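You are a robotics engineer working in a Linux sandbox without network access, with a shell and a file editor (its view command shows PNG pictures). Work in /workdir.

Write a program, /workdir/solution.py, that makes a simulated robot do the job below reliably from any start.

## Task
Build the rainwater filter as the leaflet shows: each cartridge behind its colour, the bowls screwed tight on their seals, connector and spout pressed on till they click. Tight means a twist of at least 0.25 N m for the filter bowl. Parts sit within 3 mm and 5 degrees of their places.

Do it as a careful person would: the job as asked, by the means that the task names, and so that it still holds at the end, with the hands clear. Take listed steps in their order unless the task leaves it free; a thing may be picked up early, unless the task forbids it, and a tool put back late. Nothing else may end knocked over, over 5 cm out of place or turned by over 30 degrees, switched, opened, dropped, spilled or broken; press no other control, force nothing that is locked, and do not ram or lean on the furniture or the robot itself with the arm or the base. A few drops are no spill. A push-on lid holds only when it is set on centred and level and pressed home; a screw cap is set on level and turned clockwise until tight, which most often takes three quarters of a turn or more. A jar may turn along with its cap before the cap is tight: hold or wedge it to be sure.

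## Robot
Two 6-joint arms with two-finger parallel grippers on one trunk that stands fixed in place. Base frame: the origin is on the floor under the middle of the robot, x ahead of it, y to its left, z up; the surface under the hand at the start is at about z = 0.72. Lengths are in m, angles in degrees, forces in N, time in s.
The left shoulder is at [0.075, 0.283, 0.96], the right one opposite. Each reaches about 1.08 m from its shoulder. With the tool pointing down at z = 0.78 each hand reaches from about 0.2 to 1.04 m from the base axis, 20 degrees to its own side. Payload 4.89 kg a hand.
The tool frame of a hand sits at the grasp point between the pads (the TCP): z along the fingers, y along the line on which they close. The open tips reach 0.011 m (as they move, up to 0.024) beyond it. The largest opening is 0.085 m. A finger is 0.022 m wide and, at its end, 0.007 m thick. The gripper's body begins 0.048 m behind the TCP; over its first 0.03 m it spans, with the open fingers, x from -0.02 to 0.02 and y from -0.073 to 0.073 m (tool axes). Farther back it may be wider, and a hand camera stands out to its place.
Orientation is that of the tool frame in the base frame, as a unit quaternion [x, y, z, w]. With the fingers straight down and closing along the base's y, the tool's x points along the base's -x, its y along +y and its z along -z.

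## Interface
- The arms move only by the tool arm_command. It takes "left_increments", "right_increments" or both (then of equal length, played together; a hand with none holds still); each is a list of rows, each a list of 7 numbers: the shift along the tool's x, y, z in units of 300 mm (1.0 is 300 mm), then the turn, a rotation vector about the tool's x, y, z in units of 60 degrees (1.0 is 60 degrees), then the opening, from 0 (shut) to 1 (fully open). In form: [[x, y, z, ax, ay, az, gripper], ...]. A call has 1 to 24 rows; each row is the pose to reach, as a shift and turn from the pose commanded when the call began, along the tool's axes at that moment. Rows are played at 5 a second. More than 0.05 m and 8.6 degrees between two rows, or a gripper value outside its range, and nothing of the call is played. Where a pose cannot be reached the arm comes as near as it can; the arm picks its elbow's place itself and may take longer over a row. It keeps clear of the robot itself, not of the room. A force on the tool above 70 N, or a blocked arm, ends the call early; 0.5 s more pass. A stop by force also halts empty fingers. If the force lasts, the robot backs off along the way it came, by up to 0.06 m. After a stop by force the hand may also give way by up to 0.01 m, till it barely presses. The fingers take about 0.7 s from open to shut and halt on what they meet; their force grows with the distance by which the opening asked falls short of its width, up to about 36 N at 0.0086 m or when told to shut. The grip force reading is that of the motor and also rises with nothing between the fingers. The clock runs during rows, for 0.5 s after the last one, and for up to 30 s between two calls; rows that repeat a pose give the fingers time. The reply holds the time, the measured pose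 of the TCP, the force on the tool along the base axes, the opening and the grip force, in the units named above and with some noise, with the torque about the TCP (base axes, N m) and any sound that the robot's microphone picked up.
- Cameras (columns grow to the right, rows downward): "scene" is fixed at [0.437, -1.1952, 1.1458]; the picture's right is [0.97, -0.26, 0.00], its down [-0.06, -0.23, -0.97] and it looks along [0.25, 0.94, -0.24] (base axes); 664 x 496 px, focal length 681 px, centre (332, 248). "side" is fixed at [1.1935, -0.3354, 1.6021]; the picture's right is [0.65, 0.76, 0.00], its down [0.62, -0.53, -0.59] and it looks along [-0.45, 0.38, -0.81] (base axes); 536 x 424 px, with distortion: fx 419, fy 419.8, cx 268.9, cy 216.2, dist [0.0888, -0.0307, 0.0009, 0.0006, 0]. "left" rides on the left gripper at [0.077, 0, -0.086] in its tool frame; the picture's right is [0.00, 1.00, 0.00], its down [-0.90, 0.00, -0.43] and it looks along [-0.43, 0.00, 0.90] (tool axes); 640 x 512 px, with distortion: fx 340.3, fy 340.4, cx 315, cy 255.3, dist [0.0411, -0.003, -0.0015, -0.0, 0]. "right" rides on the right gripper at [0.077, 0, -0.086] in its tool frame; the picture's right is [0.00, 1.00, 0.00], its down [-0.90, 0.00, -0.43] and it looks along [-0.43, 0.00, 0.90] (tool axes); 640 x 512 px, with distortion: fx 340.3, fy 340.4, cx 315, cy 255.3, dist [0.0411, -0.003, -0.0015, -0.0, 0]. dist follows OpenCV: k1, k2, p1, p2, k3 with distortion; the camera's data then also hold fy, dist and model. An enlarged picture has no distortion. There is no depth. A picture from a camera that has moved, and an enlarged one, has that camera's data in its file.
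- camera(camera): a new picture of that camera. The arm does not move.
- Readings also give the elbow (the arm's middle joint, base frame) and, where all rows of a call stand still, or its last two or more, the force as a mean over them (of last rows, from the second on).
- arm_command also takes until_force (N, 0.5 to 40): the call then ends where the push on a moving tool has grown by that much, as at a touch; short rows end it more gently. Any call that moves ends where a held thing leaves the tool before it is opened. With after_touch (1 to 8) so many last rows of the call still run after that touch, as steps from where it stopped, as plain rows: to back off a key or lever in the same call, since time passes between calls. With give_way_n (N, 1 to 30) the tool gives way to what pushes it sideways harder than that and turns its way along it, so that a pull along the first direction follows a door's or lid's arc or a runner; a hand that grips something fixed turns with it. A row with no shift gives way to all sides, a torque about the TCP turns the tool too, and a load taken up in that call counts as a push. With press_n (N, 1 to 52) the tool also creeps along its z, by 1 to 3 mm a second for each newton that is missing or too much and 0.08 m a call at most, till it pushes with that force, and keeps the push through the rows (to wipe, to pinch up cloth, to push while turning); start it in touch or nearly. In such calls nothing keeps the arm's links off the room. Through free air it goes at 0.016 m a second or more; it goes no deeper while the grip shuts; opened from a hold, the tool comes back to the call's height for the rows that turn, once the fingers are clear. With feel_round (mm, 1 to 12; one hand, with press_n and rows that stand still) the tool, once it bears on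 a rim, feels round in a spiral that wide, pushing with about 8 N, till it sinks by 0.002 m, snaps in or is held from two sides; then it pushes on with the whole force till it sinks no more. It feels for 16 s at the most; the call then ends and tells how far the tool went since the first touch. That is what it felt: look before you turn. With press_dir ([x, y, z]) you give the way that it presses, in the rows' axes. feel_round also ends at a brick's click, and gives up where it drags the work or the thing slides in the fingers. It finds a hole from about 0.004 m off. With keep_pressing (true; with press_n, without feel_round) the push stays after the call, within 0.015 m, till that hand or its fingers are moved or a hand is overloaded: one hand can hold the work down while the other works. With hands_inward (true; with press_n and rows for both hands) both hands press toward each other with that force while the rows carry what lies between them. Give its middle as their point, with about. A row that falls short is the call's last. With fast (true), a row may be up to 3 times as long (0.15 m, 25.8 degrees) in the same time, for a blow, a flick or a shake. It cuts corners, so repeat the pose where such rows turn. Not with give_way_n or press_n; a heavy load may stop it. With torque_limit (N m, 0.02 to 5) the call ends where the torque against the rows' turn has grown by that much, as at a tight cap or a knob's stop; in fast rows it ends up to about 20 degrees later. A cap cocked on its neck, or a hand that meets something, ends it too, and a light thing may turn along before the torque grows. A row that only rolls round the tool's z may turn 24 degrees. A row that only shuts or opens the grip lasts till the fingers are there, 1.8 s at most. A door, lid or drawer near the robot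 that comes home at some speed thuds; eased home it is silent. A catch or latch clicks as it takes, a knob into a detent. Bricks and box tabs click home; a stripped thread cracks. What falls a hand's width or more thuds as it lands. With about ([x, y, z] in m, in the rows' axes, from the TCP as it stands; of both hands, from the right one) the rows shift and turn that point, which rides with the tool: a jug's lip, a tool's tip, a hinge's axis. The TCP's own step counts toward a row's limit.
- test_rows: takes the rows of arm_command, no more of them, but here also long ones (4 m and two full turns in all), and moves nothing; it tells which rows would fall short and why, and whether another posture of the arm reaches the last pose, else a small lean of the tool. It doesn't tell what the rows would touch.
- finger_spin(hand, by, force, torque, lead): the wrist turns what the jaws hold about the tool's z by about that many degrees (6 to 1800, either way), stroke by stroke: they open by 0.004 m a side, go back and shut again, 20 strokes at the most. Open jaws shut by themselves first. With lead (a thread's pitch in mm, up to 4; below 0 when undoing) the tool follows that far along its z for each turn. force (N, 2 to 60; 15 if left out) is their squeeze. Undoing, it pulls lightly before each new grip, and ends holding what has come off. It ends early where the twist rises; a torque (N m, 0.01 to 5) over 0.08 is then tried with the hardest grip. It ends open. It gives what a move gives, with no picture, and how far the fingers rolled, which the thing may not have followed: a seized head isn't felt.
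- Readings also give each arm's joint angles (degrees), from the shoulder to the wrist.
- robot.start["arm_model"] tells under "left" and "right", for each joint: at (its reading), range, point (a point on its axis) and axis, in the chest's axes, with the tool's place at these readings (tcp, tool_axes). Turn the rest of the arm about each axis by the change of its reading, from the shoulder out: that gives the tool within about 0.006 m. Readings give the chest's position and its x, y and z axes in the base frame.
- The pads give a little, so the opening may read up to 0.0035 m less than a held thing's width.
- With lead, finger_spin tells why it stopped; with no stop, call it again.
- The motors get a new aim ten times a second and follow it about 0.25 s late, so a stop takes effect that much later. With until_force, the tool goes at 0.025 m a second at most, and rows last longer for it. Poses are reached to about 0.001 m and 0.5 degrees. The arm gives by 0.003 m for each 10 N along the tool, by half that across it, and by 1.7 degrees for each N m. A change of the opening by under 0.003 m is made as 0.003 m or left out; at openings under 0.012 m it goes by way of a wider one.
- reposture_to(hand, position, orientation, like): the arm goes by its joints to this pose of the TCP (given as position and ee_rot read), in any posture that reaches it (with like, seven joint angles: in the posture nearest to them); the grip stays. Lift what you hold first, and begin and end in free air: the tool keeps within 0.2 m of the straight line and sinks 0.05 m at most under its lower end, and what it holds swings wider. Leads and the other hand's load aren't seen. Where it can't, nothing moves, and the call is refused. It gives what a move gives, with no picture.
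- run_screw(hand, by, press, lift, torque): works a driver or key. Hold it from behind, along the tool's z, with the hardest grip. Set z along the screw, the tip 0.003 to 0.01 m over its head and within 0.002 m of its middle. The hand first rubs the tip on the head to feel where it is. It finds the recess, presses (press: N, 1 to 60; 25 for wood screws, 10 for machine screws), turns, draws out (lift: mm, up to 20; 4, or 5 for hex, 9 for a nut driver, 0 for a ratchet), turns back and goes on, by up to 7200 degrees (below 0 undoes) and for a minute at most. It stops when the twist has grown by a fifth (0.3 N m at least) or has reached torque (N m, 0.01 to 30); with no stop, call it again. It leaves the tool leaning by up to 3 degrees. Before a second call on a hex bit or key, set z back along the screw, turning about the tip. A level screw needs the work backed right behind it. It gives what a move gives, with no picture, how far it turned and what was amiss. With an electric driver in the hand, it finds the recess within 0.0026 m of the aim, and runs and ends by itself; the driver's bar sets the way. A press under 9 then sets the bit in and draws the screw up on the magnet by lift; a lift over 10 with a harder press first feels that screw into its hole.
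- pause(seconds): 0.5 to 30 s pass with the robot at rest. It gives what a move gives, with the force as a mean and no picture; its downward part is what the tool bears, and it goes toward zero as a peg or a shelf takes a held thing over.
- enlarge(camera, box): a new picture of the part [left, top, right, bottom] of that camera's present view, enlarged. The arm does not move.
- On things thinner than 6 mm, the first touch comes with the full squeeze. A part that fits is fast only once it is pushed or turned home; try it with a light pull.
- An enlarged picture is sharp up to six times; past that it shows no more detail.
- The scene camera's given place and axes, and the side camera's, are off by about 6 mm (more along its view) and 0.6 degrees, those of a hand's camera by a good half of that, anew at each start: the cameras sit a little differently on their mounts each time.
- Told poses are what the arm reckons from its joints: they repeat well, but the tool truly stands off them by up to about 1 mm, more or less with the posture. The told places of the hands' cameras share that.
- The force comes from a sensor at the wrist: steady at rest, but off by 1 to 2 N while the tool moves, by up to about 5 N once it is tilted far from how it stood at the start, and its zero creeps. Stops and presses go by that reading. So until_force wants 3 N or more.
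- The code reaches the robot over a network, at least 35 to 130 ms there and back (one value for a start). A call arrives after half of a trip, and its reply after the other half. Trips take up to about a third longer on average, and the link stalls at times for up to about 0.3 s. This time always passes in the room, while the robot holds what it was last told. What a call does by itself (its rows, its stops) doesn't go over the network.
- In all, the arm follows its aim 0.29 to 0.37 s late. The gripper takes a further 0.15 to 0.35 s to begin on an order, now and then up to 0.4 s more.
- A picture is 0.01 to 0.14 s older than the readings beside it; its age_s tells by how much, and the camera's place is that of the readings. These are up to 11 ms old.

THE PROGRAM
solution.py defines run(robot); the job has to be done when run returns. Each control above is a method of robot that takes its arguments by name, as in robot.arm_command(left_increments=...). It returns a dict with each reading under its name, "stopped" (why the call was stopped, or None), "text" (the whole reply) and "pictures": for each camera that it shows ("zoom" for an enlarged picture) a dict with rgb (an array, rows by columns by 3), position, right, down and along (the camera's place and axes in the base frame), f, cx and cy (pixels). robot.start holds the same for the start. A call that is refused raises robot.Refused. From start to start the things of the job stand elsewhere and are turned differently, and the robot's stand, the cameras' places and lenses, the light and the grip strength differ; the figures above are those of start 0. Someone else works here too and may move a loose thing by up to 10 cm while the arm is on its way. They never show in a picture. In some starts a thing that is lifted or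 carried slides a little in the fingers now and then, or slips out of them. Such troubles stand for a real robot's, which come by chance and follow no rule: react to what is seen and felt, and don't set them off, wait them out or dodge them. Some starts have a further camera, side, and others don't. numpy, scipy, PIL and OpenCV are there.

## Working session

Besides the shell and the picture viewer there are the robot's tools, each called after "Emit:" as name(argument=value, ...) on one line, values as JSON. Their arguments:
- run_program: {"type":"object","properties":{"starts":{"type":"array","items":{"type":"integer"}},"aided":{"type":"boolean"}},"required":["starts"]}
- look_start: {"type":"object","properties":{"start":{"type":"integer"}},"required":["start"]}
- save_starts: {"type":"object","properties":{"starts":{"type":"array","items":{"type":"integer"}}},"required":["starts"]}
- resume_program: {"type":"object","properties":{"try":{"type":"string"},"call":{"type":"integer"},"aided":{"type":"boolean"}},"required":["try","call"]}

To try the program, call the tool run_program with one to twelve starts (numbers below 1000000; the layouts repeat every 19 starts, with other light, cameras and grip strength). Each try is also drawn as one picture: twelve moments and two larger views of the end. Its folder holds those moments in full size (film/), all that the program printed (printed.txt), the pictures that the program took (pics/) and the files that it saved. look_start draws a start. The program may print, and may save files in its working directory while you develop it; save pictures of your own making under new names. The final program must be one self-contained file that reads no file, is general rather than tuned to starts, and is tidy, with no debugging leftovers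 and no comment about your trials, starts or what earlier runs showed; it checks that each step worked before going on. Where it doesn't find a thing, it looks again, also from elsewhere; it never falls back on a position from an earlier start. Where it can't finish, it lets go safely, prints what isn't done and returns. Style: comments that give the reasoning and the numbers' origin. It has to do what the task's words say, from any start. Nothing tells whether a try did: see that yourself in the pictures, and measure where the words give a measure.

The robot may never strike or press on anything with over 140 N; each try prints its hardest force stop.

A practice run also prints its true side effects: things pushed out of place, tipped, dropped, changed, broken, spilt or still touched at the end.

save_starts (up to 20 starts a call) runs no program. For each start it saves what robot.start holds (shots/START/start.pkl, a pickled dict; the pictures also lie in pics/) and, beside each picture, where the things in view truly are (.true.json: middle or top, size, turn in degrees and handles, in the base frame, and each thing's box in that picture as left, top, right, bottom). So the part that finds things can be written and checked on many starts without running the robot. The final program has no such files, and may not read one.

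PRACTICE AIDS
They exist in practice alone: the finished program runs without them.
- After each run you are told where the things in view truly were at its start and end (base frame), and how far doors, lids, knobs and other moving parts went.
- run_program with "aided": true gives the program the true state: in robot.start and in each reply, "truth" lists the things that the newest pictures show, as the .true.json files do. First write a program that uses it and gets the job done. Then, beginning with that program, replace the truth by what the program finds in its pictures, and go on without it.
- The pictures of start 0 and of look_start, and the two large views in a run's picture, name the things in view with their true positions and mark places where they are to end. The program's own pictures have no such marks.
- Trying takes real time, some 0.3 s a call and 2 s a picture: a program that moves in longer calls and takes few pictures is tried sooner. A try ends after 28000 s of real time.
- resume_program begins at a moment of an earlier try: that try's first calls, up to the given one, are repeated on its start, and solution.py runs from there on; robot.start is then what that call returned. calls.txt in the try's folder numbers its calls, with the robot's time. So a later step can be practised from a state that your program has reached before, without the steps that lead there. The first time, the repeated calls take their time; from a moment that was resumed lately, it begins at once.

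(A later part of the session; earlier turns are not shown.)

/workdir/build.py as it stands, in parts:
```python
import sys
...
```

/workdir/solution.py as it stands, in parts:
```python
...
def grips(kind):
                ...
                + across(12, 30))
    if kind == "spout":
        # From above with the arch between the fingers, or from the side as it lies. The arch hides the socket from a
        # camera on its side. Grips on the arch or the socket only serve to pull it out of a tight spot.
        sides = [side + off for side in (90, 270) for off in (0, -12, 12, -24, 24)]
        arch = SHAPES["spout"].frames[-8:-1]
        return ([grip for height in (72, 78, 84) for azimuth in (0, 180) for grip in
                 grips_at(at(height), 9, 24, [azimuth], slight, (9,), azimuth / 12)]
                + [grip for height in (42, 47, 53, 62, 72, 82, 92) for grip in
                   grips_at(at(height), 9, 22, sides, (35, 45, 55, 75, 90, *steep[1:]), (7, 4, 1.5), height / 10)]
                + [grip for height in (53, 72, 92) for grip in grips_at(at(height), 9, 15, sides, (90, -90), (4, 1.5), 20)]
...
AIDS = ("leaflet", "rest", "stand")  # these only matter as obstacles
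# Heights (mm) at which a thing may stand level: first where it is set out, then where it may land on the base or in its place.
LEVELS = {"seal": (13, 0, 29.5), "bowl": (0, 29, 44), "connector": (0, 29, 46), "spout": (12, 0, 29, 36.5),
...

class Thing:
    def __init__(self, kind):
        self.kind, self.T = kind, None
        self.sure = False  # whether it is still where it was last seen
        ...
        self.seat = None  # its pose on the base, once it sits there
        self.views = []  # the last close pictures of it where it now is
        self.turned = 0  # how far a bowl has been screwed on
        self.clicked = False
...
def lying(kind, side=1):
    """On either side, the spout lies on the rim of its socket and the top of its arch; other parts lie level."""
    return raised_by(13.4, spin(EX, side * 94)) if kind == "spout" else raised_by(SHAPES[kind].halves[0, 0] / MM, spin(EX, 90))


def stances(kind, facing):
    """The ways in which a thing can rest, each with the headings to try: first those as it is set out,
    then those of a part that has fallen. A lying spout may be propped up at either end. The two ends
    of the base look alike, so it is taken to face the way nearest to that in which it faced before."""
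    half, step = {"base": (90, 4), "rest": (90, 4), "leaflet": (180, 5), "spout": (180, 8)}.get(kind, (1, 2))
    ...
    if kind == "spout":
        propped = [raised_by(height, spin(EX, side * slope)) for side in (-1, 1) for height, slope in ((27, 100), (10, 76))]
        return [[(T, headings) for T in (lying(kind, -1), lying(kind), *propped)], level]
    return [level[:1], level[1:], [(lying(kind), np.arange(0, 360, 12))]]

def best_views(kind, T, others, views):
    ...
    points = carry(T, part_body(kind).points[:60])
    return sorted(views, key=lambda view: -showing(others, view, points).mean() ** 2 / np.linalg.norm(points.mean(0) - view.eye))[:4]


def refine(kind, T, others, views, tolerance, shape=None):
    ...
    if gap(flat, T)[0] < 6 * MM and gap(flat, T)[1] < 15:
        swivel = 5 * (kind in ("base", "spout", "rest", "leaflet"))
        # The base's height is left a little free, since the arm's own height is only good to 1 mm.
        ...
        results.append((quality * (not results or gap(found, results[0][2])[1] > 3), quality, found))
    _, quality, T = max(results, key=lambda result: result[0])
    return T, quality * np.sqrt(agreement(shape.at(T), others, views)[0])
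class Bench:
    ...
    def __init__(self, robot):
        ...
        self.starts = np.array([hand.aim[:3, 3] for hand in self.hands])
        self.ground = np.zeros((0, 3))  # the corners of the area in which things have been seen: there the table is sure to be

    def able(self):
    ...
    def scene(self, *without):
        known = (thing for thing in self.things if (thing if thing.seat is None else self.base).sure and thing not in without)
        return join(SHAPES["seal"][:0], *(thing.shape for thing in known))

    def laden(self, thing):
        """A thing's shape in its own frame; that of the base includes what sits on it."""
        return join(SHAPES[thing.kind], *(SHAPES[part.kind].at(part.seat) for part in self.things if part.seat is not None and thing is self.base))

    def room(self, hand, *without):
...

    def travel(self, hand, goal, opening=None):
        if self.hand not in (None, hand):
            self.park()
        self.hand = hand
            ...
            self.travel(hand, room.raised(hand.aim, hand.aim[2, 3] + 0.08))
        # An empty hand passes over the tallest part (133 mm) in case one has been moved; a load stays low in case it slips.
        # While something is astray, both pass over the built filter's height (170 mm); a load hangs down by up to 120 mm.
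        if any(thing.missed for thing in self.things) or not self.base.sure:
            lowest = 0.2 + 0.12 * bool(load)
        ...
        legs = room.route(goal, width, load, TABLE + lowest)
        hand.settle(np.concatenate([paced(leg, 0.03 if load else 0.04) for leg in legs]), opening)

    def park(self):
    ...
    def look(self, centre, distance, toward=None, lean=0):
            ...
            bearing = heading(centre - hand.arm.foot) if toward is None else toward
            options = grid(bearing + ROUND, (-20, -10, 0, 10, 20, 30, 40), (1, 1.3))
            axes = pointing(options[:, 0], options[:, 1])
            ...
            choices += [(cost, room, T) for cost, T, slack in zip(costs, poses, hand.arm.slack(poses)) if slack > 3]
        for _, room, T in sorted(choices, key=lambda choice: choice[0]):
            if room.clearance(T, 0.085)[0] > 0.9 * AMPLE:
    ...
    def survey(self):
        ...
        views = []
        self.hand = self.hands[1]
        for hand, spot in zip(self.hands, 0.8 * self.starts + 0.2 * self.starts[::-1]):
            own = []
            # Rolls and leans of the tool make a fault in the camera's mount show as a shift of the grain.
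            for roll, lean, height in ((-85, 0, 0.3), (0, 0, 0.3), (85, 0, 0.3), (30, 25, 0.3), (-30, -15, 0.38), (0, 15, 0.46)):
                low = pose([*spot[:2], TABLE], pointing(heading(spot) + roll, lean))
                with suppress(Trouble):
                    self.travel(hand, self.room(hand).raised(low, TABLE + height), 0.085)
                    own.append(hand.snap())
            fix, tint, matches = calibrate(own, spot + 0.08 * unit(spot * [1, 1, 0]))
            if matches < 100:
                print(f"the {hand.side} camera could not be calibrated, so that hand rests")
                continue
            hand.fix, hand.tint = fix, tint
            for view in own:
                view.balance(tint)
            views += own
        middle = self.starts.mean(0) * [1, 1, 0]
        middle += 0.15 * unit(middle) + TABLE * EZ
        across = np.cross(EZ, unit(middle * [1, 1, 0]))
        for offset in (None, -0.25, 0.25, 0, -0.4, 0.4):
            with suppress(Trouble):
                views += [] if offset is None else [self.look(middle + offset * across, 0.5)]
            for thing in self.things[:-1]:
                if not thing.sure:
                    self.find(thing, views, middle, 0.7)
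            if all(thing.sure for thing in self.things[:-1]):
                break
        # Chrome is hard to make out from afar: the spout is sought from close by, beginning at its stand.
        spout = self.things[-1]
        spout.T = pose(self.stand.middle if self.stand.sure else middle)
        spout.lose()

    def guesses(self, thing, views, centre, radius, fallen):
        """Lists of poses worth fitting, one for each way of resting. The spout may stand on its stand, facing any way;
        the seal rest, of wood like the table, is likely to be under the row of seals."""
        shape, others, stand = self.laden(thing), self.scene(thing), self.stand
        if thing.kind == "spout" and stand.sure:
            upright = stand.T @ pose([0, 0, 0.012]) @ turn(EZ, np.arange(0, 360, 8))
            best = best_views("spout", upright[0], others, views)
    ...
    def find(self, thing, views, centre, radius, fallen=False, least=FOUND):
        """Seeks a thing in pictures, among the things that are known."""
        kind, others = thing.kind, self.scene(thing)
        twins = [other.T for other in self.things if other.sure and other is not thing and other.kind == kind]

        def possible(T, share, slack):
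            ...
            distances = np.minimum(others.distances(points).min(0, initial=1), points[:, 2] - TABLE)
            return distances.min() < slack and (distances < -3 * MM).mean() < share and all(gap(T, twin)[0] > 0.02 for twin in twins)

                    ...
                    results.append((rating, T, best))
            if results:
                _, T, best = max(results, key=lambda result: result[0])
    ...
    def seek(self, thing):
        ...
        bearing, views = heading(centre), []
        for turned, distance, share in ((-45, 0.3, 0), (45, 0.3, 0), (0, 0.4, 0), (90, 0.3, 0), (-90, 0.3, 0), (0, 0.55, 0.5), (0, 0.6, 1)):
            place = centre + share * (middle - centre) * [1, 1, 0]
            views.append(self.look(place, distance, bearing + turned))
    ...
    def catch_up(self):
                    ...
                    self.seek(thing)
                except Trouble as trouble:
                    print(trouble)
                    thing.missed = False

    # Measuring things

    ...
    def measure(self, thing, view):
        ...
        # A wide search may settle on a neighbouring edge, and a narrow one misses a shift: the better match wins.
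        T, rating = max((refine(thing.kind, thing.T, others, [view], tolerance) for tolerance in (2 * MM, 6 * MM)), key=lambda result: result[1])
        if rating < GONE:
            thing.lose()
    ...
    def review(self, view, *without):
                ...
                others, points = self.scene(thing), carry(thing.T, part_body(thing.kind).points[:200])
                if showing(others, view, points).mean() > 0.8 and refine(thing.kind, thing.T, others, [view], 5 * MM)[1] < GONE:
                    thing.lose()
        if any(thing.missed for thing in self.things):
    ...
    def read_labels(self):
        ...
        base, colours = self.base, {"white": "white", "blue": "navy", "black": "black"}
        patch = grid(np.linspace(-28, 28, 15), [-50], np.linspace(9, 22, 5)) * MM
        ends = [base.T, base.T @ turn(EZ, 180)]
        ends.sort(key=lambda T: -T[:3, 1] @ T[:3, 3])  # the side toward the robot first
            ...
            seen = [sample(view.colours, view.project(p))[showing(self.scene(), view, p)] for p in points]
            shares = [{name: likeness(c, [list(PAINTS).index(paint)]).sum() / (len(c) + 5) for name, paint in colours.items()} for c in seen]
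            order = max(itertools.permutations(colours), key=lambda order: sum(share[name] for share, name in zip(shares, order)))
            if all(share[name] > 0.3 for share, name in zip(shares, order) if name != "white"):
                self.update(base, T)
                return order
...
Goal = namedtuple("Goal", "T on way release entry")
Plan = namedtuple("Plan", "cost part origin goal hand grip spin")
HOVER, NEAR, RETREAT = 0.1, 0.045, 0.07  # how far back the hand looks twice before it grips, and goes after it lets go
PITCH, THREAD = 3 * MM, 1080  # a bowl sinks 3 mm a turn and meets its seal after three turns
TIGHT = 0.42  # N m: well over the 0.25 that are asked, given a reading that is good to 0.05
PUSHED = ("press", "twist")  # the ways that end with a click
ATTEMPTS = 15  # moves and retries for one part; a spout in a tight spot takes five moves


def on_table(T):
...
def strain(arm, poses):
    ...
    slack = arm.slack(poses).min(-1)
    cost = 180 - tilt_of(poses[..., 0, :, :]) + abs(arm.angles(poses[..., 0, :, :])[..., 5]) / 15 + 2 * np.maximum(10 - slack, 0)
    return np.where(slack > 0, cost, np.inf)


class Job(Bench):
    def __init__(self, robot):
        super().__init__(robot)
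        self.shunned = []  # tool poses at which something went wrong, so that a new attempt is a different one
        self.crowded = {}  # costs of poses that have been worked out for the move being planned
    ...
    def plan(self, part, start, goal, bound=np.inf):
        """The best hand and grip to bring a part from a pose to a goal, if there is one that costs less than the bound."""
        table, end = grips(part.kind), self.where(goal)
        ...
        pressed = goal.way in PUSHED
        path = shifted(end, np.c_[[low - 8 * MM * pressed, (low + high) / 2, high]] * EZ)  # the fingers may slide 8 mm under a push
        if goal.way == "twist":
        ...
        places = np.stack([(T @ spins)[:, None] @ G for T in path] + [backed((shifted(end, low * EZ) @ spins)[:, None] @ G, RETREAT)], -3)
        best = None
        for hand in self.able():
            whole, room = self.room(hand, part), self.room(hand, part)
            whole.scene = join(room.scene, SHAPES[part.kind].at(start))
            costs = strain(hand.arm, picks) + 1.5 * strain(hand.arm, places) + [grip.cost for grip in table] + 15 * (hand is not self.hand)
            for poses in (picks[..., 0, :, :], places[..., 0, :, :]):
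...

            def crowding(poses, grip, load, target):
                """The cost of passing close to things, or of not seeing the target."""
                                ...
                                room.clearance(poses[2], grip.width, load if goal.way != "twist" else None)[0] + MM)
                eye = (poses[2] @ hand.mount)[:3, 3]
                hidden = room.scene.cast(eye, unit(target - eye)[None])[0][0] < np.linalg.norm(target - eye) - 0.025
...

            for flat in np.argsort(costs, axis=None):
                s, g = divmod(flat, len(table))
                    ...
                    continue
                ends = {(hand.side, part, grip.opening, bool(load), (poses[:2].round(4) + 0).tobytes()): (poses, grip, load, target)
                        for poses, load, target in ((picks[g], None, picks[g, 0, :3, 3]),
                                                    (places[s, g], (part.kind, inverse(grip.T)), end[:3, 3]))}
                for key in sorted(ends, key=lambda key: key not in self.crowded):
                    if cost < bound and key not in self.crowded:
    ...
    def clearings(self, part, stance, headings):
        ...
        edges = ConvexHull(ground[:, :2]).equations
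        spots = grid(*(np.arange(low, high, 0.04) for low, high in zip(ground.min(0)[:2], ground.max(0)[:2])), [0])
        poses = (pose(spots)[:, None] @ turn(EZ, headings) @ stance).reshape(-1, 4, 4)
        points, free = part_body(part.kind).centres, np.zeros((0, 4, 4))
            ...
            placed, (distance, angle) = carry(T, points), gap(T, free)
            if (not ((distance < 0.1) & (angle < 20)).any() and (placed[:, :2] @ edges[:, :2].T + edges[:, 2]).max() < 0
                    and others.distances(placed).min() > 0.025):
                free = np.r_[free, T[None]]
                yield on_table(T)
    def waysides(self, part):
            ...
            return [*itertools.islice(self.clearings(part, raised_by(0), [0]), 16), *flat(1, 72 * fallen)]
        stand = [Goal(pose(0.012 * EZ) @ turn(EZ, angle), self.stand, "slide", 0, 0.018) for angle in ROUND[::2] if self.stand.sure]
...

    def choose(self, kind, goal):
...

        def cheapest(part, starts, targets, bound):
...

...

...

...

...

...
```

```bash
cd /workdir; cat > /tmp/e.py <<'E'
from ed import *
sub('h_plan','By the ribbed band','By the band')
sub('h_plan','''                + [grip for height in (42, 47, 53, 62, 72, 82, 92)
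                   for grip in grips_at(at(height), 9, 22, sides, (35, 45, 55, 75, 90, *steep[1:]), (7, 4, 1.5), height / 10)]''',
'''                + [grip for height in (42, 47, 53, 62, 72, 82, 92)
                   for grip in grips_at(at(height), 9, 22, sides, leans, (7, 4, 1.5), height / 10)]''')
sub('h_plan','''        arch = SHAPES["spout"].frames[-8:-1]
''','''        leans, arch = (35, 45, 55, 75, 90, *steep[1:]), SHAPES["spout"].frames[-8:-1]
''')
sub('h_plan','''        return [grip for wall in walls for lean in slight[:7]
                for grip in grips_at(wall, 7, 15, (0, 180), [lean], (4, 1.6) if abs(lean) < 10 else (4,), 2 * abs(lean))]''',
'''        return [grip for wall in walls for lean in slight[:7] for grip in
                grips_at(wall, 7, 15, (0, 180), [lean], (4, 1.6) if abs(lean) < 10 else (4,), 2 * abs(lean))]''')
# ---- i_bench
cut('i_bench','# Heights (mm) at which','\n\nclass Thing','''# Heights (mm) at which a thing may stand level: first as it is set out, then on the table, the base or its place.
LEVELS = {"seal": (13, 0, 29.5), "bowl": (0, 29, 44), "connector": (0, 29, 46), "spout": (12, 0, 29, 36.5),
          **{f"{colour} cartridge": (0, 29, 48) for colour in ("white", "blue", "black")}}
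# A rating is about the share of a thing's edges that show, lessened where its colours don't. Shade and mirroring
# blot out many, and the wood's grain matches a few: so a third is asked to find a thing, and less to keep it.
FOUND, GONE = 0.34, 0.22
''')
sub('i_bench','''    return raised_by(13.4, spin(EX, side * 94)) if kind == "spout" else raised_by(SHAPES[kind].halves[0, 0] / MM, spin(EX, 90))
''','''    if kind == "spout":
        return raised_by(13.4, spin(EX, side * 94))
    return raised_by(SHAPES[kind].halves[0, 0] / MM, spin(EX, 90))
''')
sub('i_bench','''        propped = [raised_by(height, spin(EX, side * slope)) for side in (-1, 1) for height, slope in ((27, 100), (10, 76))]
''','''        propped = [raised_by(height, spin(EX, side * slope))
                   for side in (-1, 1) for height, slope in ((27, 100), (10, 76))]
''')
sub('i_bench','''A lying spout may be propped up at either end. The two ends
    of the base look alike, so it is taken to face the way nearest to that in which it faced before."""''','''A lying spout may have either end propped up on its stand. The two
    ends of the base look alike, so it is taken to face the way nearest to that in which it faced before."""''')
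sub('i_bench','''    return sorted(views, key=lambda view: -showing(others, view, points).mean() ** 2 / np.linalg.norm(points.mean(0) - view.eye))[:4]
''','''    worth = lambda view: showing(others, view, points).mean() ** 2 / np.linalg.norm(points.mean(0) - view.eye)
    return sorted(views, key=lambda view: -worth(view))[:4]
''')
cut('i_bench','        swivel = 5 * (kind','    _, quality, T = max(results','''        swivel = 5 * (kind in ("base", "spout", "rest", "leaflet"))  # the others are round
        # The base's height is left a little free, since the arm's own height is only good to 1 mm.
        freedom = twists(middle, (10, 10, 0.7 * (kind == "base")), (0, 0, swivel))
        found, quality, _ = fit(shape, flat, freedom, others, views, tolerance)
        results.append((quality + 0.07, quality, found))
    if not results or kind == "seal" or axis:
        freedom = twists(middle, (10, 10, 6), (10, 10, 10 * (kind == "spout" or tilt_of(T) > 45)))
        found, quality, _ = fit(shape, T, freedom, others, views, tolerance)
        results.append((quality * (not results or gap(found, results[0][2])[1] > 3), quality, found))
''')
sub('i_bench','''        self.ground = np.zeros((0, 3))  # the corners of the area in which things have been seen: there the table is sure to be
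''','''        self.ground = np.zeros((0, 3))  # corners of the area where things were seen: there the table is sure to be
''')
sub('i_bench','''        known = (thing for thing in self.things if (thing if thing.seat is None else self.base).sure and thing not in without)
        return join(SHAPES["seal"][:0], *(thing.shape for thing in known))
''','''        """The things whose places are sure; what sits on the base is as sure as the base."""
        known = (thing for thing in self.things if (thing if thing.seat is None else self.base).sure)
        return join(SHAPES["seal"][:0], *(thing.shape for thing in known if thing not in without))
''')
sub('i_bench','''        return join(SHAPES[thing.kind], *(SHAPES[part.kind].at(part.seat) for part in self.things if part.seat is not None and thing is self.base))
''','''        seated = (part for part in self.things if part.seat is not None and thing is self.base)
        return join(SHAPES[thing.kind], *(SHAPES[part.kind].at(part.seat) for part in seated))
''')
sub('i_bench','''    def travel(self, hand, goal, opening=None):
''','''    def travel(self, hand, goal, opening=None):
        """Takes a hand to a pose by a clear way, once the other one is out of it."""
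''')
sub('i_bench','''        # An empty hand passes over the tallest part (133 mm) in case one has been moved; a load stays low in case it slips.
        # While something is astray, both pass over the built filter's height (170 mm); a load hangs down by up to 120 mm.
''','''        # An empty hand passes over the tallest part (133 mm) in case one has been moved; a load stays low in case it
        # slips. While something is astray both pass over the built filter (170 mm); a load hangs down by up to 120 mm.
''')
sub('i_bench','''        hand.settle(np.concatenate([paced(leg, 0.03 if load else 0.04) for leg in legs]), opening)
''','''        hand.settle(np.concatenate([paced(leg, 0.03 if load else 0.04) for leg in legs]), opening)
''')
cut('i_bench','            options = grid(bearing + ROUND','        for _, room, T in sorted','''            azimuths, leans, farther = grid(bearing + ROUND, (-20, -10, 0, 10, 20, 30, 40), (1, 1.3)).T
            axes = pointing(azimuths, leans)
            sights = hand.mount[:3, 3] + distance * farther[:, None] * hand.mount[:3, 2]
            poses = pose(centre - (axes @ sights[..., None])[..., 0], axes)
            costs = abs(wrap(azimuths - bearing)) + abs(leans - lean) + 40 * farther + 30 * (hand is not self.hand)
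            room, slacks = self.room(hand), hand.arm.slack(poses)
            choices += [(cost, room, T) for cost, T, slack in zip(costs, poses, slacks) if slack > 3]
''')
cut('i_bench','''        views = []
        self.hand = self.hands[1]''','''    def guesses(''','''        self.hand = self.hands[1]
        spots = 0.8 * self.starts + 0.2 * self.starts[::-1]
        views = [view for hand, spot in zip(self.hands, spots) for view in self.adjust(hand, spot)]
        middle = self.starts.mean(0) * [1, 1, 0]
        middle += 0.15 * unit(middle) + TABLE * EZ
        across = np.cross(EZ, unit(middle * [1, 1, 0]))
        *plain, spout = self.things

        def all_found():
            return all([thing.sure or self.find(thing, views, middle, 0.7) for thing in plain])

        offsets = [-0.25, 0.25, 0, -0.4, 0.4]  # for further looks along the table, from 0.5 m
        while not all_found() and offsets:
            with suppress(Trouble):
                views.append(self.look(middle + offsets.pop(0) * across, 0.5))
        # Chrome is hard to make out from afar: the spout is sought from close by, beginning at its stand.
        spout.T = pose(self.stand.middle if self.stand.sure else middle)
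        spout.lose()

    def adjust(self, hand, spot):
        """Calibrates a hand's camera and gives the pictures. Rolls and leans of the tool make a fault
        in the camera's mount show as a shift of the grain."""
        views = []
        for roll, lean, height in ((-85, 0, 0.3), (0, 0, 0.3), (85, 0, 0.3),
                                   (30, 25, 0.3), (-30, -15, 0.38), (0, 15, 0.46)):
            low = pose([*spot[:2], TABLE], pointing(heading(spot) + roll, lean))
            with suppress(Trouble):
                self.travel(hand, self.room(hand).raised(low, TABLE + height), 0.085)
                views.append(hand.snap())
        fix, tint, matches = calibrate(views, spot + 0.08 * unit(spot * [1, 1, 0]))
        if matches < 100:
            print(f"the {hand.side} camera could not be calibrated, so that hand rests")
            return []
        hand.fix, hand.tint = fix, tint
        for view in views:
            view.balance(tint)
        return views

''')
cut('i_bench','''            return distances.min() < slack''','''            if results:''','''            apart = all(gap(T, twin)[0] > 0.02 for twin in twins)
            return apart and distances.min() < slack and (distances < -3 * MM).mean() < share

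        slack = 0.02 if kind == "seal" else 4 * MM  # a seal lies on the seal rest, which is only sought after it
        for guesses in self.guesses(thing, views, centre, radius, fallen):
            results = []
            for T in [T for T in guesses if possible(T, 0.3, 0.02)][:8 if kind == "spout" else 3]:
                best = best_views(kind, T, others, views)
                T, rating = refine(kind, T, others, best, 0.012, shape)
                if rating > least and possible(T, 0.1, slack) and agreement(shape.at(T), others, best)[1] > 80:
                    results.append((rating, T, best))
''')
sub('i_bench','''        kind, others = thing.kind, self.scene(thing)
        twins''','''        kind, shape, others = thing.kind, self.laden(thing), self.scene(thing)
        twins''')
sub('i_bench','''        for turned, distance, share in ((-45, 0.3, 0), (45, 0.3, 0), (0, 0.4, 0), (90, 0.3, 0), (-90, 0.3, 0), (0, 0.55, 0.5), (0, 0.6, 1)):
''','''        # Even the first looks cover 0.2 m round the spot, twice what someone may have moved it.
        for turned, distance, share in ((-45, 0.3, 0), (45, 0.3, 0), (0, 0.4, 0), (90, 0.3, 0), (-90, 0.3, 0),
                                        (0, 0.55, 0.5), (0, 0.6, 1)):
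''')
sub('i_bench','''        T, rating = max((refine(thing.kind, thing.T, others, [view], tolerance) for tolerance in (2 * MM, 6 * MM)), key=lambda result: result[1])
''','''        results = [refine(thing.kind, thing.T, others, [view], tolerance) for tolerance in (2 * MM, 6 * MM)]
        T, rating = max(results, key=lambda result: result[1])
''')
sub('i_bench','''                if showing(others, view, points).mean() > 0.8 and refine(thing.kind, thing.T, others, [view], 5 * MM)[1] < GONE:
''','''                in_view = showing(others, view, points).mean() > 0.8
                if in_view and refine(thing.kind, thing.T, others, [view], 5 * MM)[1] < GONE:
''')
sub('i_bench','''        patch = grid(np.linspace(-28, 28, 15), [-50], np.linspace(9, 22, 5)) * MM
''','''        patch = grid(np.linspace(-28, 28, 15), [-50], np.linspace(9, 22, 5)) * MM  # a label on the slab's side
''')
cut('i_bench','            shares = [{name','                self.update(base, T)','''            shares = [{name: likeness(c, [PAINT[paint]]).sum() / (len(c) + 5) for name, paint in colours.items()}
                      for c in seen]
            order = max(itertools.permutations(colours), key=lambda order: sum(map(dict.get, shares, order)))
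            # The bare side is white too, so it is the other two that tell the labels' side; lettering covers part.
            if all(share[name] > 0.3 for share, name in zip(shares, order) if name != "white"):
''')
# ---- j_job
sub('j_job','''Plan = namedtuple(''','''# The ways are: drop (a seal), set, screw, press (the connector), slide (onto a stub, short of the click) and twist.
# A plan is one move of a part; its spin is the turn about its own axis with which a round part arrives.
Plan = namedtuple(''')
sub('j_job','''PITCH, THREAD = 3 * MM, 1080  # a bowl sinks 3 mm a turn and meets its seal after three turns''','''PITCH, THREAD = 3 * MM, 1080  # the bowls' thread: 3 mm a turn, and three turns down to the seal''')
sub('j_job','''    cost = 180 - tilt_of(poses[..., 0, :, :]) + abs(arm.angles(poses[..., 0, :, :])[..., 5]) / 15 + 2 * np.maximum(10 - slack, 0)
''','''    first = poses[..., 0, :, :]
    cost = 180 - tilt_of(first) + abs(arm.angles(first)[..., 5]) / 15 + 2 * np.maximum(10 - slack, 0)
''')
sub('j_job','''class Job(Bench):
''','''class Job(Bench):
    """The moves that build the filter."""

''')
sub('j_job','''"""The best hand and grip to bring a part from a pose to a goal, if there is one that costs less than the bound."""''',
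'''"""The best hand and grip to bring a part from a pose to a goal, if one costs less than the bound."""''')
cut('j_job','''        path = shifted(end, np.c_''','''        best = None
        for hand in self.able():
            whole''','''        deepest = low - 8 * MM * pressed  # the fingers may slide that far under a push
        path = shifted(end, np.c_[[deepest, (low + high) / 2, high]] * EZ)
        if goal.way == "twist":
            path[1:] = start @ turn(EZ, wrap(heading(end[:3, 0]) - heading(start[:3, 0])) * np.array([0.35, 0.7]))
        # The tool's poses for every grip: on the way in and up, and for every spin on the way down and out.
        lifted = shifted(picks, 0.04 * (goal.way != "twist") * EZ)
        picks = np.stack([picks, backed(picks, NEAR / 2), backed(picks, NEAR), backed(picks, HOVER), lifted], -3)
        away = backed((shifted(end, low * EZ) @ spins)[:, None] @ G, RETREAT)
        places = np.stack([(T @ spins)[:, None] @ G for T in path] + [away], -3)
''')
cut('j_job','''            costs = strain(hand.arm, picks) + 1.5''','''            def crowding''','''            # Putting on needs more care than taking, and a change of hands takes time.
            costs = strain(hand.arm, picks) + 1.5 * strain(hand.arm, places) + [grip.cost for grip in table]
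            costs = costs + 15 * (hand is not self.hand)
            for poses in (picks[..., 0, :, :], places[..., 0, :, :]):
                gaps = (gap(T, poses) for T in self.shunned)
                failures = sum((distance < 0.03) & (angle < 25) for distance, angle in gaps)
                costs = costs + np.where(failures < 3, 25 * failures, np.inf)

''')
cut('j_job','''                eye = (poses[2] @ hand.mount)''','''            for flat in''','''                if clear <= 0:
                    return np.inf
                eye = (poses[2] @ hand.mount)[:3, 3]
                hidden = room.scene.cast(eye, unit(target - eye)[None])[0][0] < np.linalg.norm(target - eye) - 0.025
                return 3 * max(0, 6 - clear / MM) + hidden * (60 if load and goal.way in ("slide", "press") else 10)

''')
cut('j_job','''                ends = {(hand.side''','''                for key in sorted(ends''','''                # Crowding is slow to work out, and many moves share one end: so it is remembered, and the known end
                # is counted first.
                ends = {}
                for poses, load, target in ((picks[g], None, picks[g, 0, :3, 3]),
                                            (places[s, g], (part.kind, inverse(grip.T)), end[:3, 3])):
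                    key = hand.side, part, grip.opening, bool(load), (poses[:2].round(4) + 0).tobytes()
                    ends[key] = poses, grip, load, target
''')
sub('j_job','''        spots = grid(*(np.arange(low, high, 0.04) for low, high in zip(ground.min(0)[:2], ground.max(0)[:2])), [0])
''','''        spots = grid(*(np.arange(low, high, 0.04) for low, high in zip(ground.min(0)[:2], ground.max(0)[:2])), [0])
''')
sub('j_job','''            if (not ((distance < 0.1) & (angle < 20)).any() and (placed[:, :2] @ edges[:, :2].T + edges[:, 2]).max() < 0
                    and others.distances(placed).min() > 0.025):
''','''            new = not ((distance < 0.1) & (angle < 20)).any()
            on_ground = (placed[:, :2] @ edges[:, :2].T + edges[:, 2]).max() < 0
            if new and on_ground and others.distances(placed).min() > 0.025:
''')
sub('j_job','''        stand = [Goal(pose(0.012 * EZ) @ turn(EZ, angle), self.stand, "slide", 0, 0.018) for angle in ROUND[::2] if self.stand.sure]
''','''        stand = [Goal(pose(0.012 * EZ) @ turn(EZ, angle), self.stand, "slide", 0, 0.018)
                 for angle in ROUND[::2] if self.stand.sure]
''')
sub('j_job','''            finals = sorted(((plan.cost + 15 * bool(angle) + abs(angle) / 4, stops[angle]) for angle, plan in plans.items() if plan), key=lambda final: final[0])
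''','''            finals = [(plan.cost + 15 * bool(angle) + abs(angle) / 4, stops[angle])
                      for angle, plan in plans.items() if plan]
            finals.sort(key=lambda final: final[0])
''')
sub('j_job','''        fits = [fit(SHAPES[part.kind], shifted(part.T, slide * MM * unit(across * across[2] - EZ)), freedom, self.scene(part), [view], 5 * MM)
                for slide in (0, 7, 14, 21)]
''','''        down = unit(across * across[2] - EZ)
        fits = [fit(SHAPES[part.kind], shifted(part.T, slide * MM * down), freedom, self.scene(part), [view], 5 * MM)
                for slide in (0, 7, 14, 21)]
''')
sub('j_job','''            self.measure_hold(hand, view if part.kind not in ("connector", "spout") else hand.snap(part.T[:3, 3] + 0.03 * EZ, 0.05))
''','''            if part.kind in ("connector", "spout"):  # these are small, and have to meet a stub within 1 mm
                view = hand.snap(part.T[:3, 3] + 0.03 * EZ, 0.05)
            self.measure_hold(hand, view)
''')
sub('j_job','''It lags by up to a sixth of the angle, and once it has
        clicked it no longer turns: so after more than a slight twist it is looked at again before it is pressed on."""''',
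'''It lags behind the hand as the pads give, and it is stiff
        once it has clicked: so after more than a slight twist it is looked at again before it is pressed on."""''')
sub('j_job','''        hand.settle(paced(pose(part.T[:3, 3]) @ turn(EZ, np.linspace(0, angle, 200)) @ pose(-part.T[:3, 3]) @ hand.aim, 0.01, 3))
        ready = abs(angle) < 6
''','''        about_stub = pose(part.T[:3, 3]) @ turn(EZ, np.linspace(0, angle, 200)) @ pose(-part.T[:3, 3])
        hand.settle(paced(about_stub @ hand.aim, 0.01, 3))
        ready = abs(angle) < 6  # the lag is then small against the 5 degrees that are allowed
''')
sub('j_job','''        for forward, aside in sorted(grid(range(-3, 4), (0, -1, 1)), key=lambda steps: np.hypot(*steps * [1, 1.6]))[:15]:
''','''        spots = sorted(grid(range(-3, 4), (0, -1, 1)), key=lambda steps: np.hypot(*steps * [1, 1.6]))
        for forward, aside in spots[:15]:
''')
cut('j_job','''        """The part that has reached a goal''','''    def finish(''','''        """The part that has reached a goal, if any. A seal counts once it is round its peg (its bore has a radius
        of 25 mm), a push fit once it has clicked."""
        for part in self.things:
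            if part.kind == kind and part.sure and (part.clicked or goal.way not in PUSHED):
                x, y, z = (inverse(self.where(goal)) @ part.T)[:3, 3]
                if kind == "seal":
                    there = np.hypot(x, y) < 0.022 and z < 0.02
                else:
                    there = np.hypot(x, y) < 5 * MM and -0.01 < z < goal.release + 4 * MM and tilt_of(part.T) < 6
                if there:
                    return part
        return None

''')
sub('j_job','''    def finish(self, part, goal):
''','''    def finish(self, part, goal):
        """Checks a part that has reached its goal, and does what is left: a seal is seated, a bowl screwed tight."""
''')
sub('j_job','''        shape, others, red = SHAPES["seal"], self.scene(seal), list(PAINTS).index("red")
''','''        shape, others, red = SHAPES["seal"], self.scene(seal), PAINT["red"]
        # It can lean with one side on its seat and the other on the neck's top, or lie across the top against the peg.
''')
sub('j_job','''            if tilt_of(seal.T) < 5 and np.linalg.norm(off) < 3 * MM:
''','''            if tilt_of(seal.T) < 5 and np.linalg.norm(off) < 3 * MM:  # as the task asks
''')
sub('j_job','''            # The shut tips are 14 mm thick, the seal's rim is 30 mm from its middle, the neck's top 16 mm over its seat.
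''','''            # The shut tips are 14 mm thick, the seal's rim is 30 mm from its middle, the neck is 16 mm high.
''')
cut('j_job','''        options = grid(heading(facing)''','''        cost, hand, T = min(choices''','''        azimuths, leans = grid(heading(facing) + np.array([90, -90, 70, -70, 110, -110]), (0, 8, -8, 16, -16)).T
        poses = backed(pose(start, pointing(azimuths, leans)), tip_reach(0))
        poses = shifted(poses, 0.011 * abs(np.sin(np.radians(leans)))[:, None] * EZ)  # leaning, a tip's corner is lower
        askew = abs(abs(wrap(azimuths - heading(facing))) - 90)
        choices = []
        for hand in self.able():
            costs = strain(hand.arm, np.stack([poses, backed(poses, NEAR)], 1)) + askew
            clearances = self.room(hand, part).clearance(shifted(poses, 2 * MM * EZ), 0)
            choices += [(cost + 15 * (hand is not self.hand) - 5 * min(clear / MM, 0), hand, T)
                        for cost, T, clear in zip(costs, poses, clearances)]
''')
sub('j_job','''            run = 0
            for i, is_free in enumerate(np.r_[free, free]):
                run = min(run + 1, 56) * is_free
                sweep = 6 * (run - 1)
                options.append((sweep / (1 + abs(lean) / 10) * (1 if hand is self.hand else 0.6), hand, grip, angles[i] + sweep, sweep))
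''','''            streak = 0
            for angle, is_free in zip(angles, np.r_[free, free]):
                streak = min(streak + 1, 56) * is_free  # 330 degrees, within the 350 of the wrist's roll
                sweep = 6 * (streak - 1)
                worth = sweep / (1 + abs(lean) / 10) * (1 if hand is self.hand else 0.6)
                options.append((worth, hand, grip, angle + sweep, sweep))
''')
sub('j_job','''    def screw(self, bowl):
''','''    def screw(self, bowl):
        """Turns a bowl on stroke by stroke until it meets its seal, then by small steps until the twist reads tight."""
''')
sub('j_job','''            # A stop takes 0.3 s and the twist rises by 0.07 N m a degree, so the last quarter turn is made slowly.
''','''            # A stop takes 0.3 s and on the seal the twist rises within a few degrees: the last quarter turn is slow.
''')
sub('j_job','''            hand.line(back if hand.arm.slack(back) > 0 else self.room(hand).raised(hand.aim, hand.aim[2, 3] + 0.04), step=0.015)
''','''            if hand.arm.slack(back) <= 0:
                back = self.room(hand).raised(hand.aim, hand.aim[2, 3] + 0.04)
            hand.line(back, step=0.015)
''')
sub('j_job','''    def mount(self, kind, goal):
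''','''    def mount(self, kind, goal):
        """Brings a part of a kind to a goal. Each round begins with what is now known, so it also mends a mishap."""
''')
sub('j_job','''            except Trouble as trouble:
                print(f"{kind}: {trouble}")
                try:
                    self.recover(plan)
                except Trouble as second:''','''            except MISHAPS as trouble:
                print(f"{kind}: {trouble}")
                try:
                    self.recover(plan)
                except MISHAPS as second:''')
sub('j_job','''a spout in a tight spot takes five moves
''','''a spout in a tight spot takes five moves
MISHAPS = (Trouble, ValueError, ArithmeticError)  # the last two where a picture leaves a fit without data
''')
cut('j_job','''        """The leaflet's steps.''','''def run(robot)''','''        """The leaflet's steps. Within each the far necks come first, so that no hand leans over what it has built."""
        def on_base(x, z, way, release, entry):
            return Goal(pose([x * MM, 0, z * MM]), self.base, way, release * MM, entry * MM)

        # The heights (mm) follow from the base's shape. A seal lies on the slab and passes the peg's top 38 mm higher;
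        # a cartridge stands 20 mm under that top. A bowl's thread begins 9 mm over its seat, and it has to pass the
        # cartridge. The stubs stand 18 mm over their collars; the click is in the last 4 mm, or 1.5 for the spout.
        distance = lambda neck: np.linalg.norm(carry(self.base.T, neck[0] * MM * EX[None]))
        necks = sorted(zip(NECKS, colours), key=lambda neck: -distance(neck))
        return ([(f"the seal at the {c} label", "seal", on_base(x, 29.5, "drop", 21, 40)) for x, c in necks]
                + [(f"the {c} cartridge", f"{c} cartridge", on_base(x, 48, "set", 0, 20)) for x, c in necks]
                + [(f"the bowl at the {c} label", "bowl", on_base(x, 35, "screw", 9, 113)) for x, c in necks]
                + [("the hose connector", "connector", on_base(-PORT, 35, "press", 4, 18)),
                   ("the spout", "spout", on_base(PORT, 35, "twist", 1.5, 18))])


''')
sub('j_job','''    except Trouble as trouble:
        print(f"giving up: {trouble}")
    try:
        job.withdraw()
    except Trouble as trouble:''','''    except Exception as trouble:  # whatever it was, the hand still has to let go and get clear
        print(f"giving up: {trouble}")
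    try:
        job.withdraw()
    except MISHAPS as trouble:''')
E
PYTHONPATH=. python3 /tmp/e.py && python3 build.py && awk 'length>120{print NR":"length": "$0}' solution.py; pkill -STOP -f "m10.py 100"; python3 replay.py solution.py runs/028_start223;  pkill -CONT -f "m10.py 100"; cat o1.txt o2.txt
```

```text
2146 lines
1045:122:         """The pose at no less than this height if it can be, drawn in or pushed out as far as the arm's reach demands."""
seal: it slipped out of the fingers
bowl: it slipped out of the fingers
the filter is built
runs/028_start223 same through 465 worst 0.0e+00 t 56
0 206 base(706.8 -55.2 720.6|h-96.5 t0.0) spout(836.5 -231.5 733.4|h12.1 t94.0)  con:r24(0,0) spo:r311(49,45)>base-20 spo:r123(45,45) spo:r105(35,35) cpu 8
1 198 base(781.0 51.2 720.0|h-31.0 t0.0) spout(897.8 -116.0 733.4|h-135.5 t94.0)  con:r25(0,0) spo:r328(13,13)>set t76 spo:r266(39,55)>base0 t3 spo:r114(35,35) cpu 84
2 206 base(732.4 0.2 720.6|h-5.5 t0.0) spout(834.8 -138.5 732.0|h99.0 t0.0)  con:r22(0,0) spo:r178(8,8)>base0 t4 spo:r119(35,35) cpu 10
3 205 base(733.1 111.9 719.7|h173.2 t0.0) spout(770.5 -81.6 732.0|h-95.6 t0.0)  con:r181(45,45) spo:r138(0,0)>base0 spo:r111(35,35) cpu 9
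4 204 base(678.4 -14.1 719.5|h33.0 t0.0) spout(897.9 -222.7 733.4|h-179.9 t94.0)  con:r22(0,0) spo:r345(49,45)>stand-60 t97 spo:r193(11,11)>base0 t5 spo:l129(35,35) cpu 109
5 203 base(758.6 -8.9 719.0|h60.4 t0.0) spout(912.7 -246.6 733.4|h144.8 t94.0)  con:r23(0,0) spo:r358(49,45)>stand-60 t89 spo:r203(16,16)>base0 t4 spo:l125(35,35) cpu 100
6 198 base(762.6 54.3 720.0|h34.2 t0.0) spout(939.9 -149.0 733.4|h155.7 t94.0)  con:r22(0,0) spo:r380(13,13)>set t63 spo:l301(39,55)>base0 spo:l115(35,35) cpu 72
7 208 base(777.6 9.7 719.5|h175.2 t0.0) spout(846.8 -120.8 732.0|h4.2 t0.0)  con:r220(0,0)>set t5 con:l214(55,55) spo:r173(0,0)>base-20 spo:r111(35,35) spo:r113(35,35) cpu 13
8 203 base(783.5 7.2 719.0|h-117.6 t0.0) spout(888.1 -198.7 732.0|h-67.0 t0.0)  con:r196(45,45) spo:r140(0,0)>base0 spo:r110(35,35) cpu 7
100 204 base(671.8 54.1 719.5|h-84.6 t0.0) spout(840.5 -79.4 733.4|h-144.0 t94.0)  con:r24(0,0) < no hand can b> < missed> < missed> < missed> < missed> < missed> < missed> < missed> < missed> < missed> FAIL the spout could not be fitted cpu 96
101 195 base(685.0 23.5 720.9|h46.9 t0.0) spout(848.9 -189.9 733.4|h11.1 t94.0)  con:r22(0,0) spo:r300(49,45)>base0 t6 spo:l127(35,35) cpu 13
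102 197 base(782.7 -154.2 720.3|h-152.0 t0.0) spout(901.3 -310.1 733.4|h-6.2 t94.0)  con:r69(8,8) spo:r274(34,60)>base0 spo:r115(35,35) cpu 9
103 199 base(697.3 19.3 719.7|h0.3 t0.0) spout(897.9 -202.0 732.0|h165.4 t0.0)  con:r21(0,0) spo:r195(0,0)>stand0 t137 spo:r180(11,11)>base0 t5 spo:r120(35,35) cpu 149
104 203 base(760.4 -13.3 719.0|h-13.3 t0.0) spout(888.1 -198.7 732.0|h179.0 t0.0)  con:r23(0,0) spo:r216(0,0)>stand120 t58 spo:r192(8,8)>base0 t3 spo:r118(35,35) cpu 68
105 195 base(687.1 44.3 720.9|h51.9 t0.0) spout(874.4 -101.5 733.4|h-159.8 t94.0)  con:r22(0,0) spo:l308(19,75)>base0 t5 spo:l112(35,35) cpu 12
106 199 base(726.9 -79.3 719.7|h-2.7 t0.0) spout(897.9 -202.0 732.0|h-131.1 t0.0)  con:r22(0,0) spo:r169(0,0)>base0 t3 spo:r121(35,35) cpu 9
107 191 base(767.7 4.7 720.2|h-17.5 t0.0) spout(834.0 -192.6 733.4|h-146.1 t94.0)  con:r23(0,0) spo:r380(22,75)>base-20 t3 spo:r151(45,45) spo:r117(35,35) cpu 8
```

```bash
cd /workdir; sed -i 's/"""The pose at no less than this height if it can be, drawn in or pushed out as far as the arm.s reach demands."""/"""The pose at no less than this height if it can be, drawn in or pushed out as far as reach demands."""/' src/h_plan.py
cat > /tmp/m11.py <<'E'
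import sys; B_=sys.argv[1:]; sys.argv=sys.argv[:1]
exec(open('/tmp/m10.py').read())
for seed in map(int,B_):
    a,job=perturbed(seed); sp=job.things[-1]; S.update(line='',rows=0,calls=0,y=0)
    steps=job.steps(job.colours)
    for name,kind,goal in steps[:10]: job.mount(kind,goal)
    P=carry(sp.T,part_body('spout').points)
    for t in job.things[:-1]: _p(t.kind,_P(t.T),'%.0f'%(t.shape.distances(P).min()*1e3))
    from PIL import Image,ImageDraw
    im=Image.new('RGB',(900,900),'white'); d=ImageDraw.Draw(im)
    for t in job.things:
        for p in carry(t.T,part_body(t.kind).points): 
            u,v=450-(p[1]-sp.T[1,3])*1200,450-(p[0]-sp.T[0,3])*1200; d.point((u,v),'red' if t is sp else 'black')
    im.save('/workdir/v/a.png')
    table=grips('spout'); n=0
    for hand in job.hands:
        room=job.room(hand,sp); whole=job.room(hand)
        for g,grip in enumerate(table):
            T=sp.T@grip.T; ps=np.stack([T,backed(T,NEAR/2),backed(T,NEAR),backed(T,HOVER),shifted(T,0.04*EZ)])
            sl=hand.arm.slack(ps).min()
            if sl>0 and usable('spout',g,False):
                c=whole.clearance(T,grip.opening)[0]
                if c>-0.001: _p(hand.side,g,'slack %.0f'%sl,'clear %.1f'%(c*1e3),'tilt %.0f'%(180-tilt_of(T)),_P(grip.T),grip.opening); n+=1
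    _p(n)
E
python3 /tmp/m11.py 100
```

```text
base (671.8 54.1 719.5|h-84.6 t0.0) 96
leaflet (955.1 79.2 720.0|h-87.7 t0.0) 66
seal (663.4 143.7 749.0|h-84.6 t0.0) 255
seal (680.2 -35.5 749.0|h-84.6 t0.0) 131
seal (671.8 54.1 749.0|h-84.6 t0.0) 183
rest (638.9 -262.3 720.0|h11.9 t0.0) 95
bowl (663.4 143.7 754.5|h-84.6 t0.0) 256
bowl (680.2 -35.5 754.5|h-84.6 t0.0) 132
bowl (671.8 54.1 754.5|h-84.6 t0.0) 184
blue cartridge (671.8 54.1 767.5|h-84.6 t0.0) 196
black cartridge (680.2 -35.5 767.5|h-84.6 t0.0) 144
white cartridge (663.4 143.7 767.5|h-84.6 t0.0) 267
connector (657.2 209.4 754.5|h-84.6 t0.0) 327
stand (838.6 -149.5 720.0|h0.0 t0.0) 3
right 2024 slack 18 clear -0.8 tilt 4 (-0.0 -21.1 92.0|h-90.0 t90.0) 0.015
right 2025 slack 18 clear -0.7 tilt 4 (-0.0 -23.6 92.0|h-90.0 t90.0) 0.015
right 2046 slack 18 clear -0.8 tilt 4 (-0.0 -21.1 92.0|h90.0 t90.0) 0.015
right 2047 slack 18 clear -0.7 tilt 4 (-0.0 -23.6 92.0|h90.0 t90.0) 0.015
4
```

View /workdir/v/a.png

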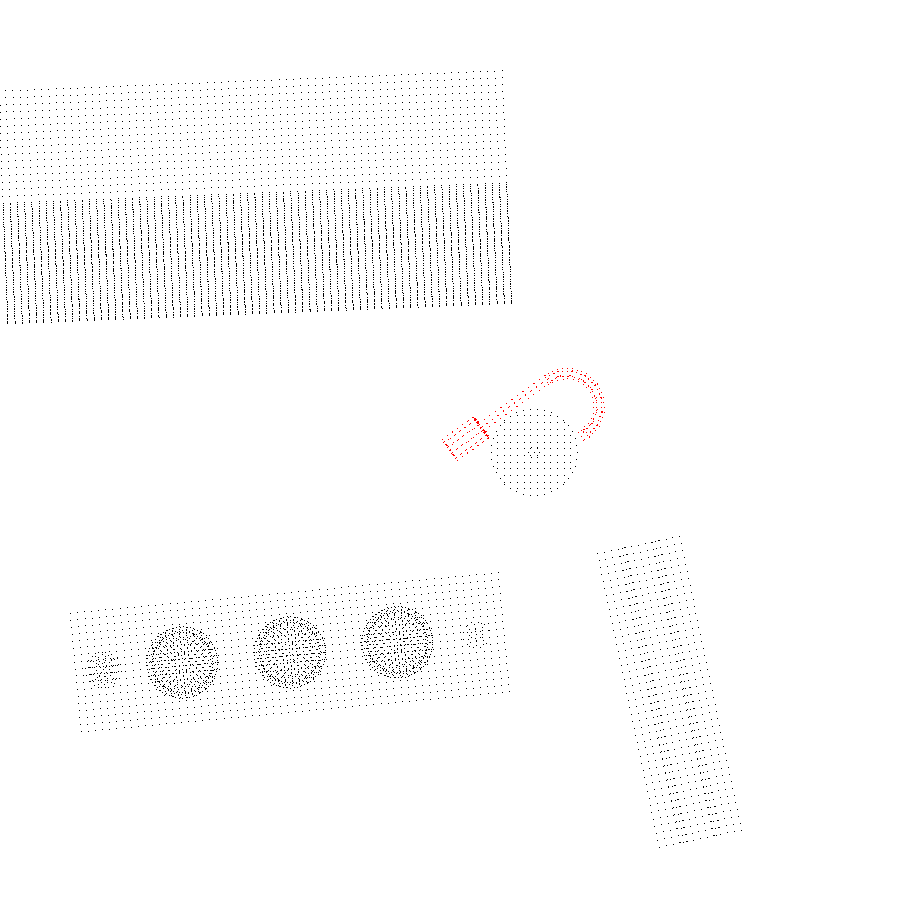

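```bash
cd /workdir; cat > /tmp/m12.py <<'E'
import sys; B_=sys.argv[1:]; sys.argv=sys.argv[:1]
exec(open('/tmp/m10.py').read())
for seed in map(int,B_):
    a,job=perturbed(seed); sp=job.things[-1]
    table=grips('spout'); hand=job.hands[1]; room=job.room(hand,sp); whole=job.room(hand)
    for g,grip in enumerate(table):
        T=sp.T@grip.T
        if abs(grip.width-0.011)<1e-6 and 180-tilt_of(T)<20:
            body=hand_body(round(grip.opening/MM))
            _p(g,'slack %.0f'%hand.arm.slack(T),usable('spout',g,False),'clear %.1f'%(whole.clearance(T,grip.opening)[0]*1e3),'shut %.1f'%(room.clearance(T,grip.width)[0]*1e3),
               'stand %.1f self %.1f'%(body.clearance(T,job.stand.shape)*1e3,body.clearance(T,sp.shape)*1e3),'tilt %.0f'%(180-tilt_of(T)),_P(grip.T))
E
python3 /tmp/m12.py 100; cat o1.txt o2.txt | grep -c . ; grep -h FAIL o1.txt o2.txt
```

```text
2146 slack 23 True clear -1.1 shut -1.2 stand 8.4 self 3.0 tilt 4 (5.1 -20.1 115.2|h0.0 t90.0)
2147 slack 23 False clear 0.4 shut 0.2 stand 8.5 self 3.0 tilt 4 (5.1 -21.6 115.2|h0.0 t90.0)
2152 slack 23 True clear -1.1 shut -1.2 stand 8.4 self 3.0 tilt 4 (5.1 -20.1 115.2|h-180.0 t90.0)
2153 slack 23 False clear 0.4 shut 0.2 stand 8.5 self 3.0 tilt 4 (5.1 -21.6 115.2|h-180.0 t90.0)
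2162 slack 25 True clear -1.8 shut -1.8 stand 11.7 self 3.0 tilt 4 (12.6 -20.1 122.7|h0.0 t90.0)
2163 slack 25 False clear -0.3 shut -0.3 stand 11.8 self 3.0 tilt 4 (12.6 -21.6 122.7|h0.0 t90.0)
2168 slack 25 True clear -1.8 shut -1.8 stand 11.7 self 3.0 tilt 4 (12.6 -20.1 122.7|h-180.0 t90.0)
2169 slack 25 False clear -0.3 shut -0.3 stand 11.8 self 3.0 tilt 4 (12.6 -21.6 122.7|h-180.0 t90.0)
2178 slack 28 True clear -2.0 shut -1.9 stand 12.8 self 3.0 tilt 4 (22.3 -20.1 126.7|h0.0 t90.0)
2179 slack 28 False clear -0.5 shut -0.4 stand 12.9 self 3.0 tilt 4 (22.3 -21.6 126.7|h0.0 t90.0)
2184 slack 28 True clear -2.0 shut -1.9 stand 12.8 self 3.0 tilt 4 (22.3 -20.1 126.7|h-180.0 t90.0)
2185 slack 28 False clear -0.5 shut -0.4 stand 12.9 self 3.0 tilt 4 (22.3 -21.6 126.7|h-180.0 t90.0)
2194 slack 31 True clear -2.0 shut -1.9 stand 9.5 self 3.0 tilt 4 (32.9 -20.1 126.7|h0.0 t90.0)
2195 slack 31 False clear -0.5 shut -0.4 stand 9.6 self 3.0 tilt 4 (32.9 -21.6 126.7|h0.0 t90.0)
2200 slack 11 True clear -2.0 shut -1.9 stand 9.5 self 3.0 tilt 4 (32.9 -20.1 126.7|h-180.0 t90.0)
2201 slack 11 False clear -0.5 shut -0.4 stand 9.6 self 3.0 tilt 4 (32.9 -21.6 126.7|h-180.0 t90.0)
2210 slack 35 True clear -1.8 shut -1.8 stand 6.2 self 3.0 tilt 4 (42.6 -20.1 122.7|h0.0 t90.0)
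2211 slack 35 False clear -0.3 shut -0.3 stand 6.3 self 3.0 tilt 4 (42.6 -21.6 122.7|h0.0 t90.0)
2216 slack -7 True clear -1.8 shut -1.8 stand 6.2 self 3.0 tilt 4 (42.6 -20.1 122.7|h-180.0 t90.0)
2217 slack -7 False clear -0.3 shut -0.3 stand 6.3 self 3.0 tilt 4 (42.6 -21.6 122.7|h-180.0 t90.0)
2226 slack 38 True clear -1.1 shut -1.2 stand 3.4 self 3.0 tilt 4 (50.1 -20.1 115.2|h0.0 t90.0)
2227 slack 38 False clear 0.4 shut 0.2 stand 3.5 self 3.0 tilt 4 (50.1 -21.6 115.2|h0.0 t90.0)
2232 slack 16 True clear -1.1 shut -1.2 stand 3.4 self 3.0 tilt 4 (50.1 -20.1 115.2|h-180.0 t90.0)
2233 slack 16 False clear 0.4 shut 0.2 stand 3.5 self 3.0 tilt 4 (50.1 -21.6 115.2|h-180.0 t90.0)
2242 slack 41 True clear -1.3 shut -0.5 stand -1.3 self 3.0 tilt 4 (54.1 -20.1 105.5|h0.0 t90.0)
2243 slack 41 False clear -1.2 shut -0.4 stand -1.2 self 3.0 tilt 4 (54.1 -21.6 105.5|h0.0 t90.0)
2248 slack 39 True clear -1.3 shut -0.5 stand -1.3 self 3.0 tilt 4 (54.1 -20.1 105.5|h-180.0 t90.0)
2249 slack 39 False clear -1.2 shut -0.4 stand -1.2 self 3.0 tilt 4 (54.1 -21.6 105.5|h-180.0 t90.0)
19
100 204 base(671.8 54.1 719.5|h-84.6 t0.0) spout(840.5 -79.4 733.4|h-144.0 t94.0)  con:r24(0,0) < no hand can b> < missed> < missed> < missed> < missed> < missed> < missed> < missed> < missed> < missed> FAIL the spout could not be fitted cpu 96
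```

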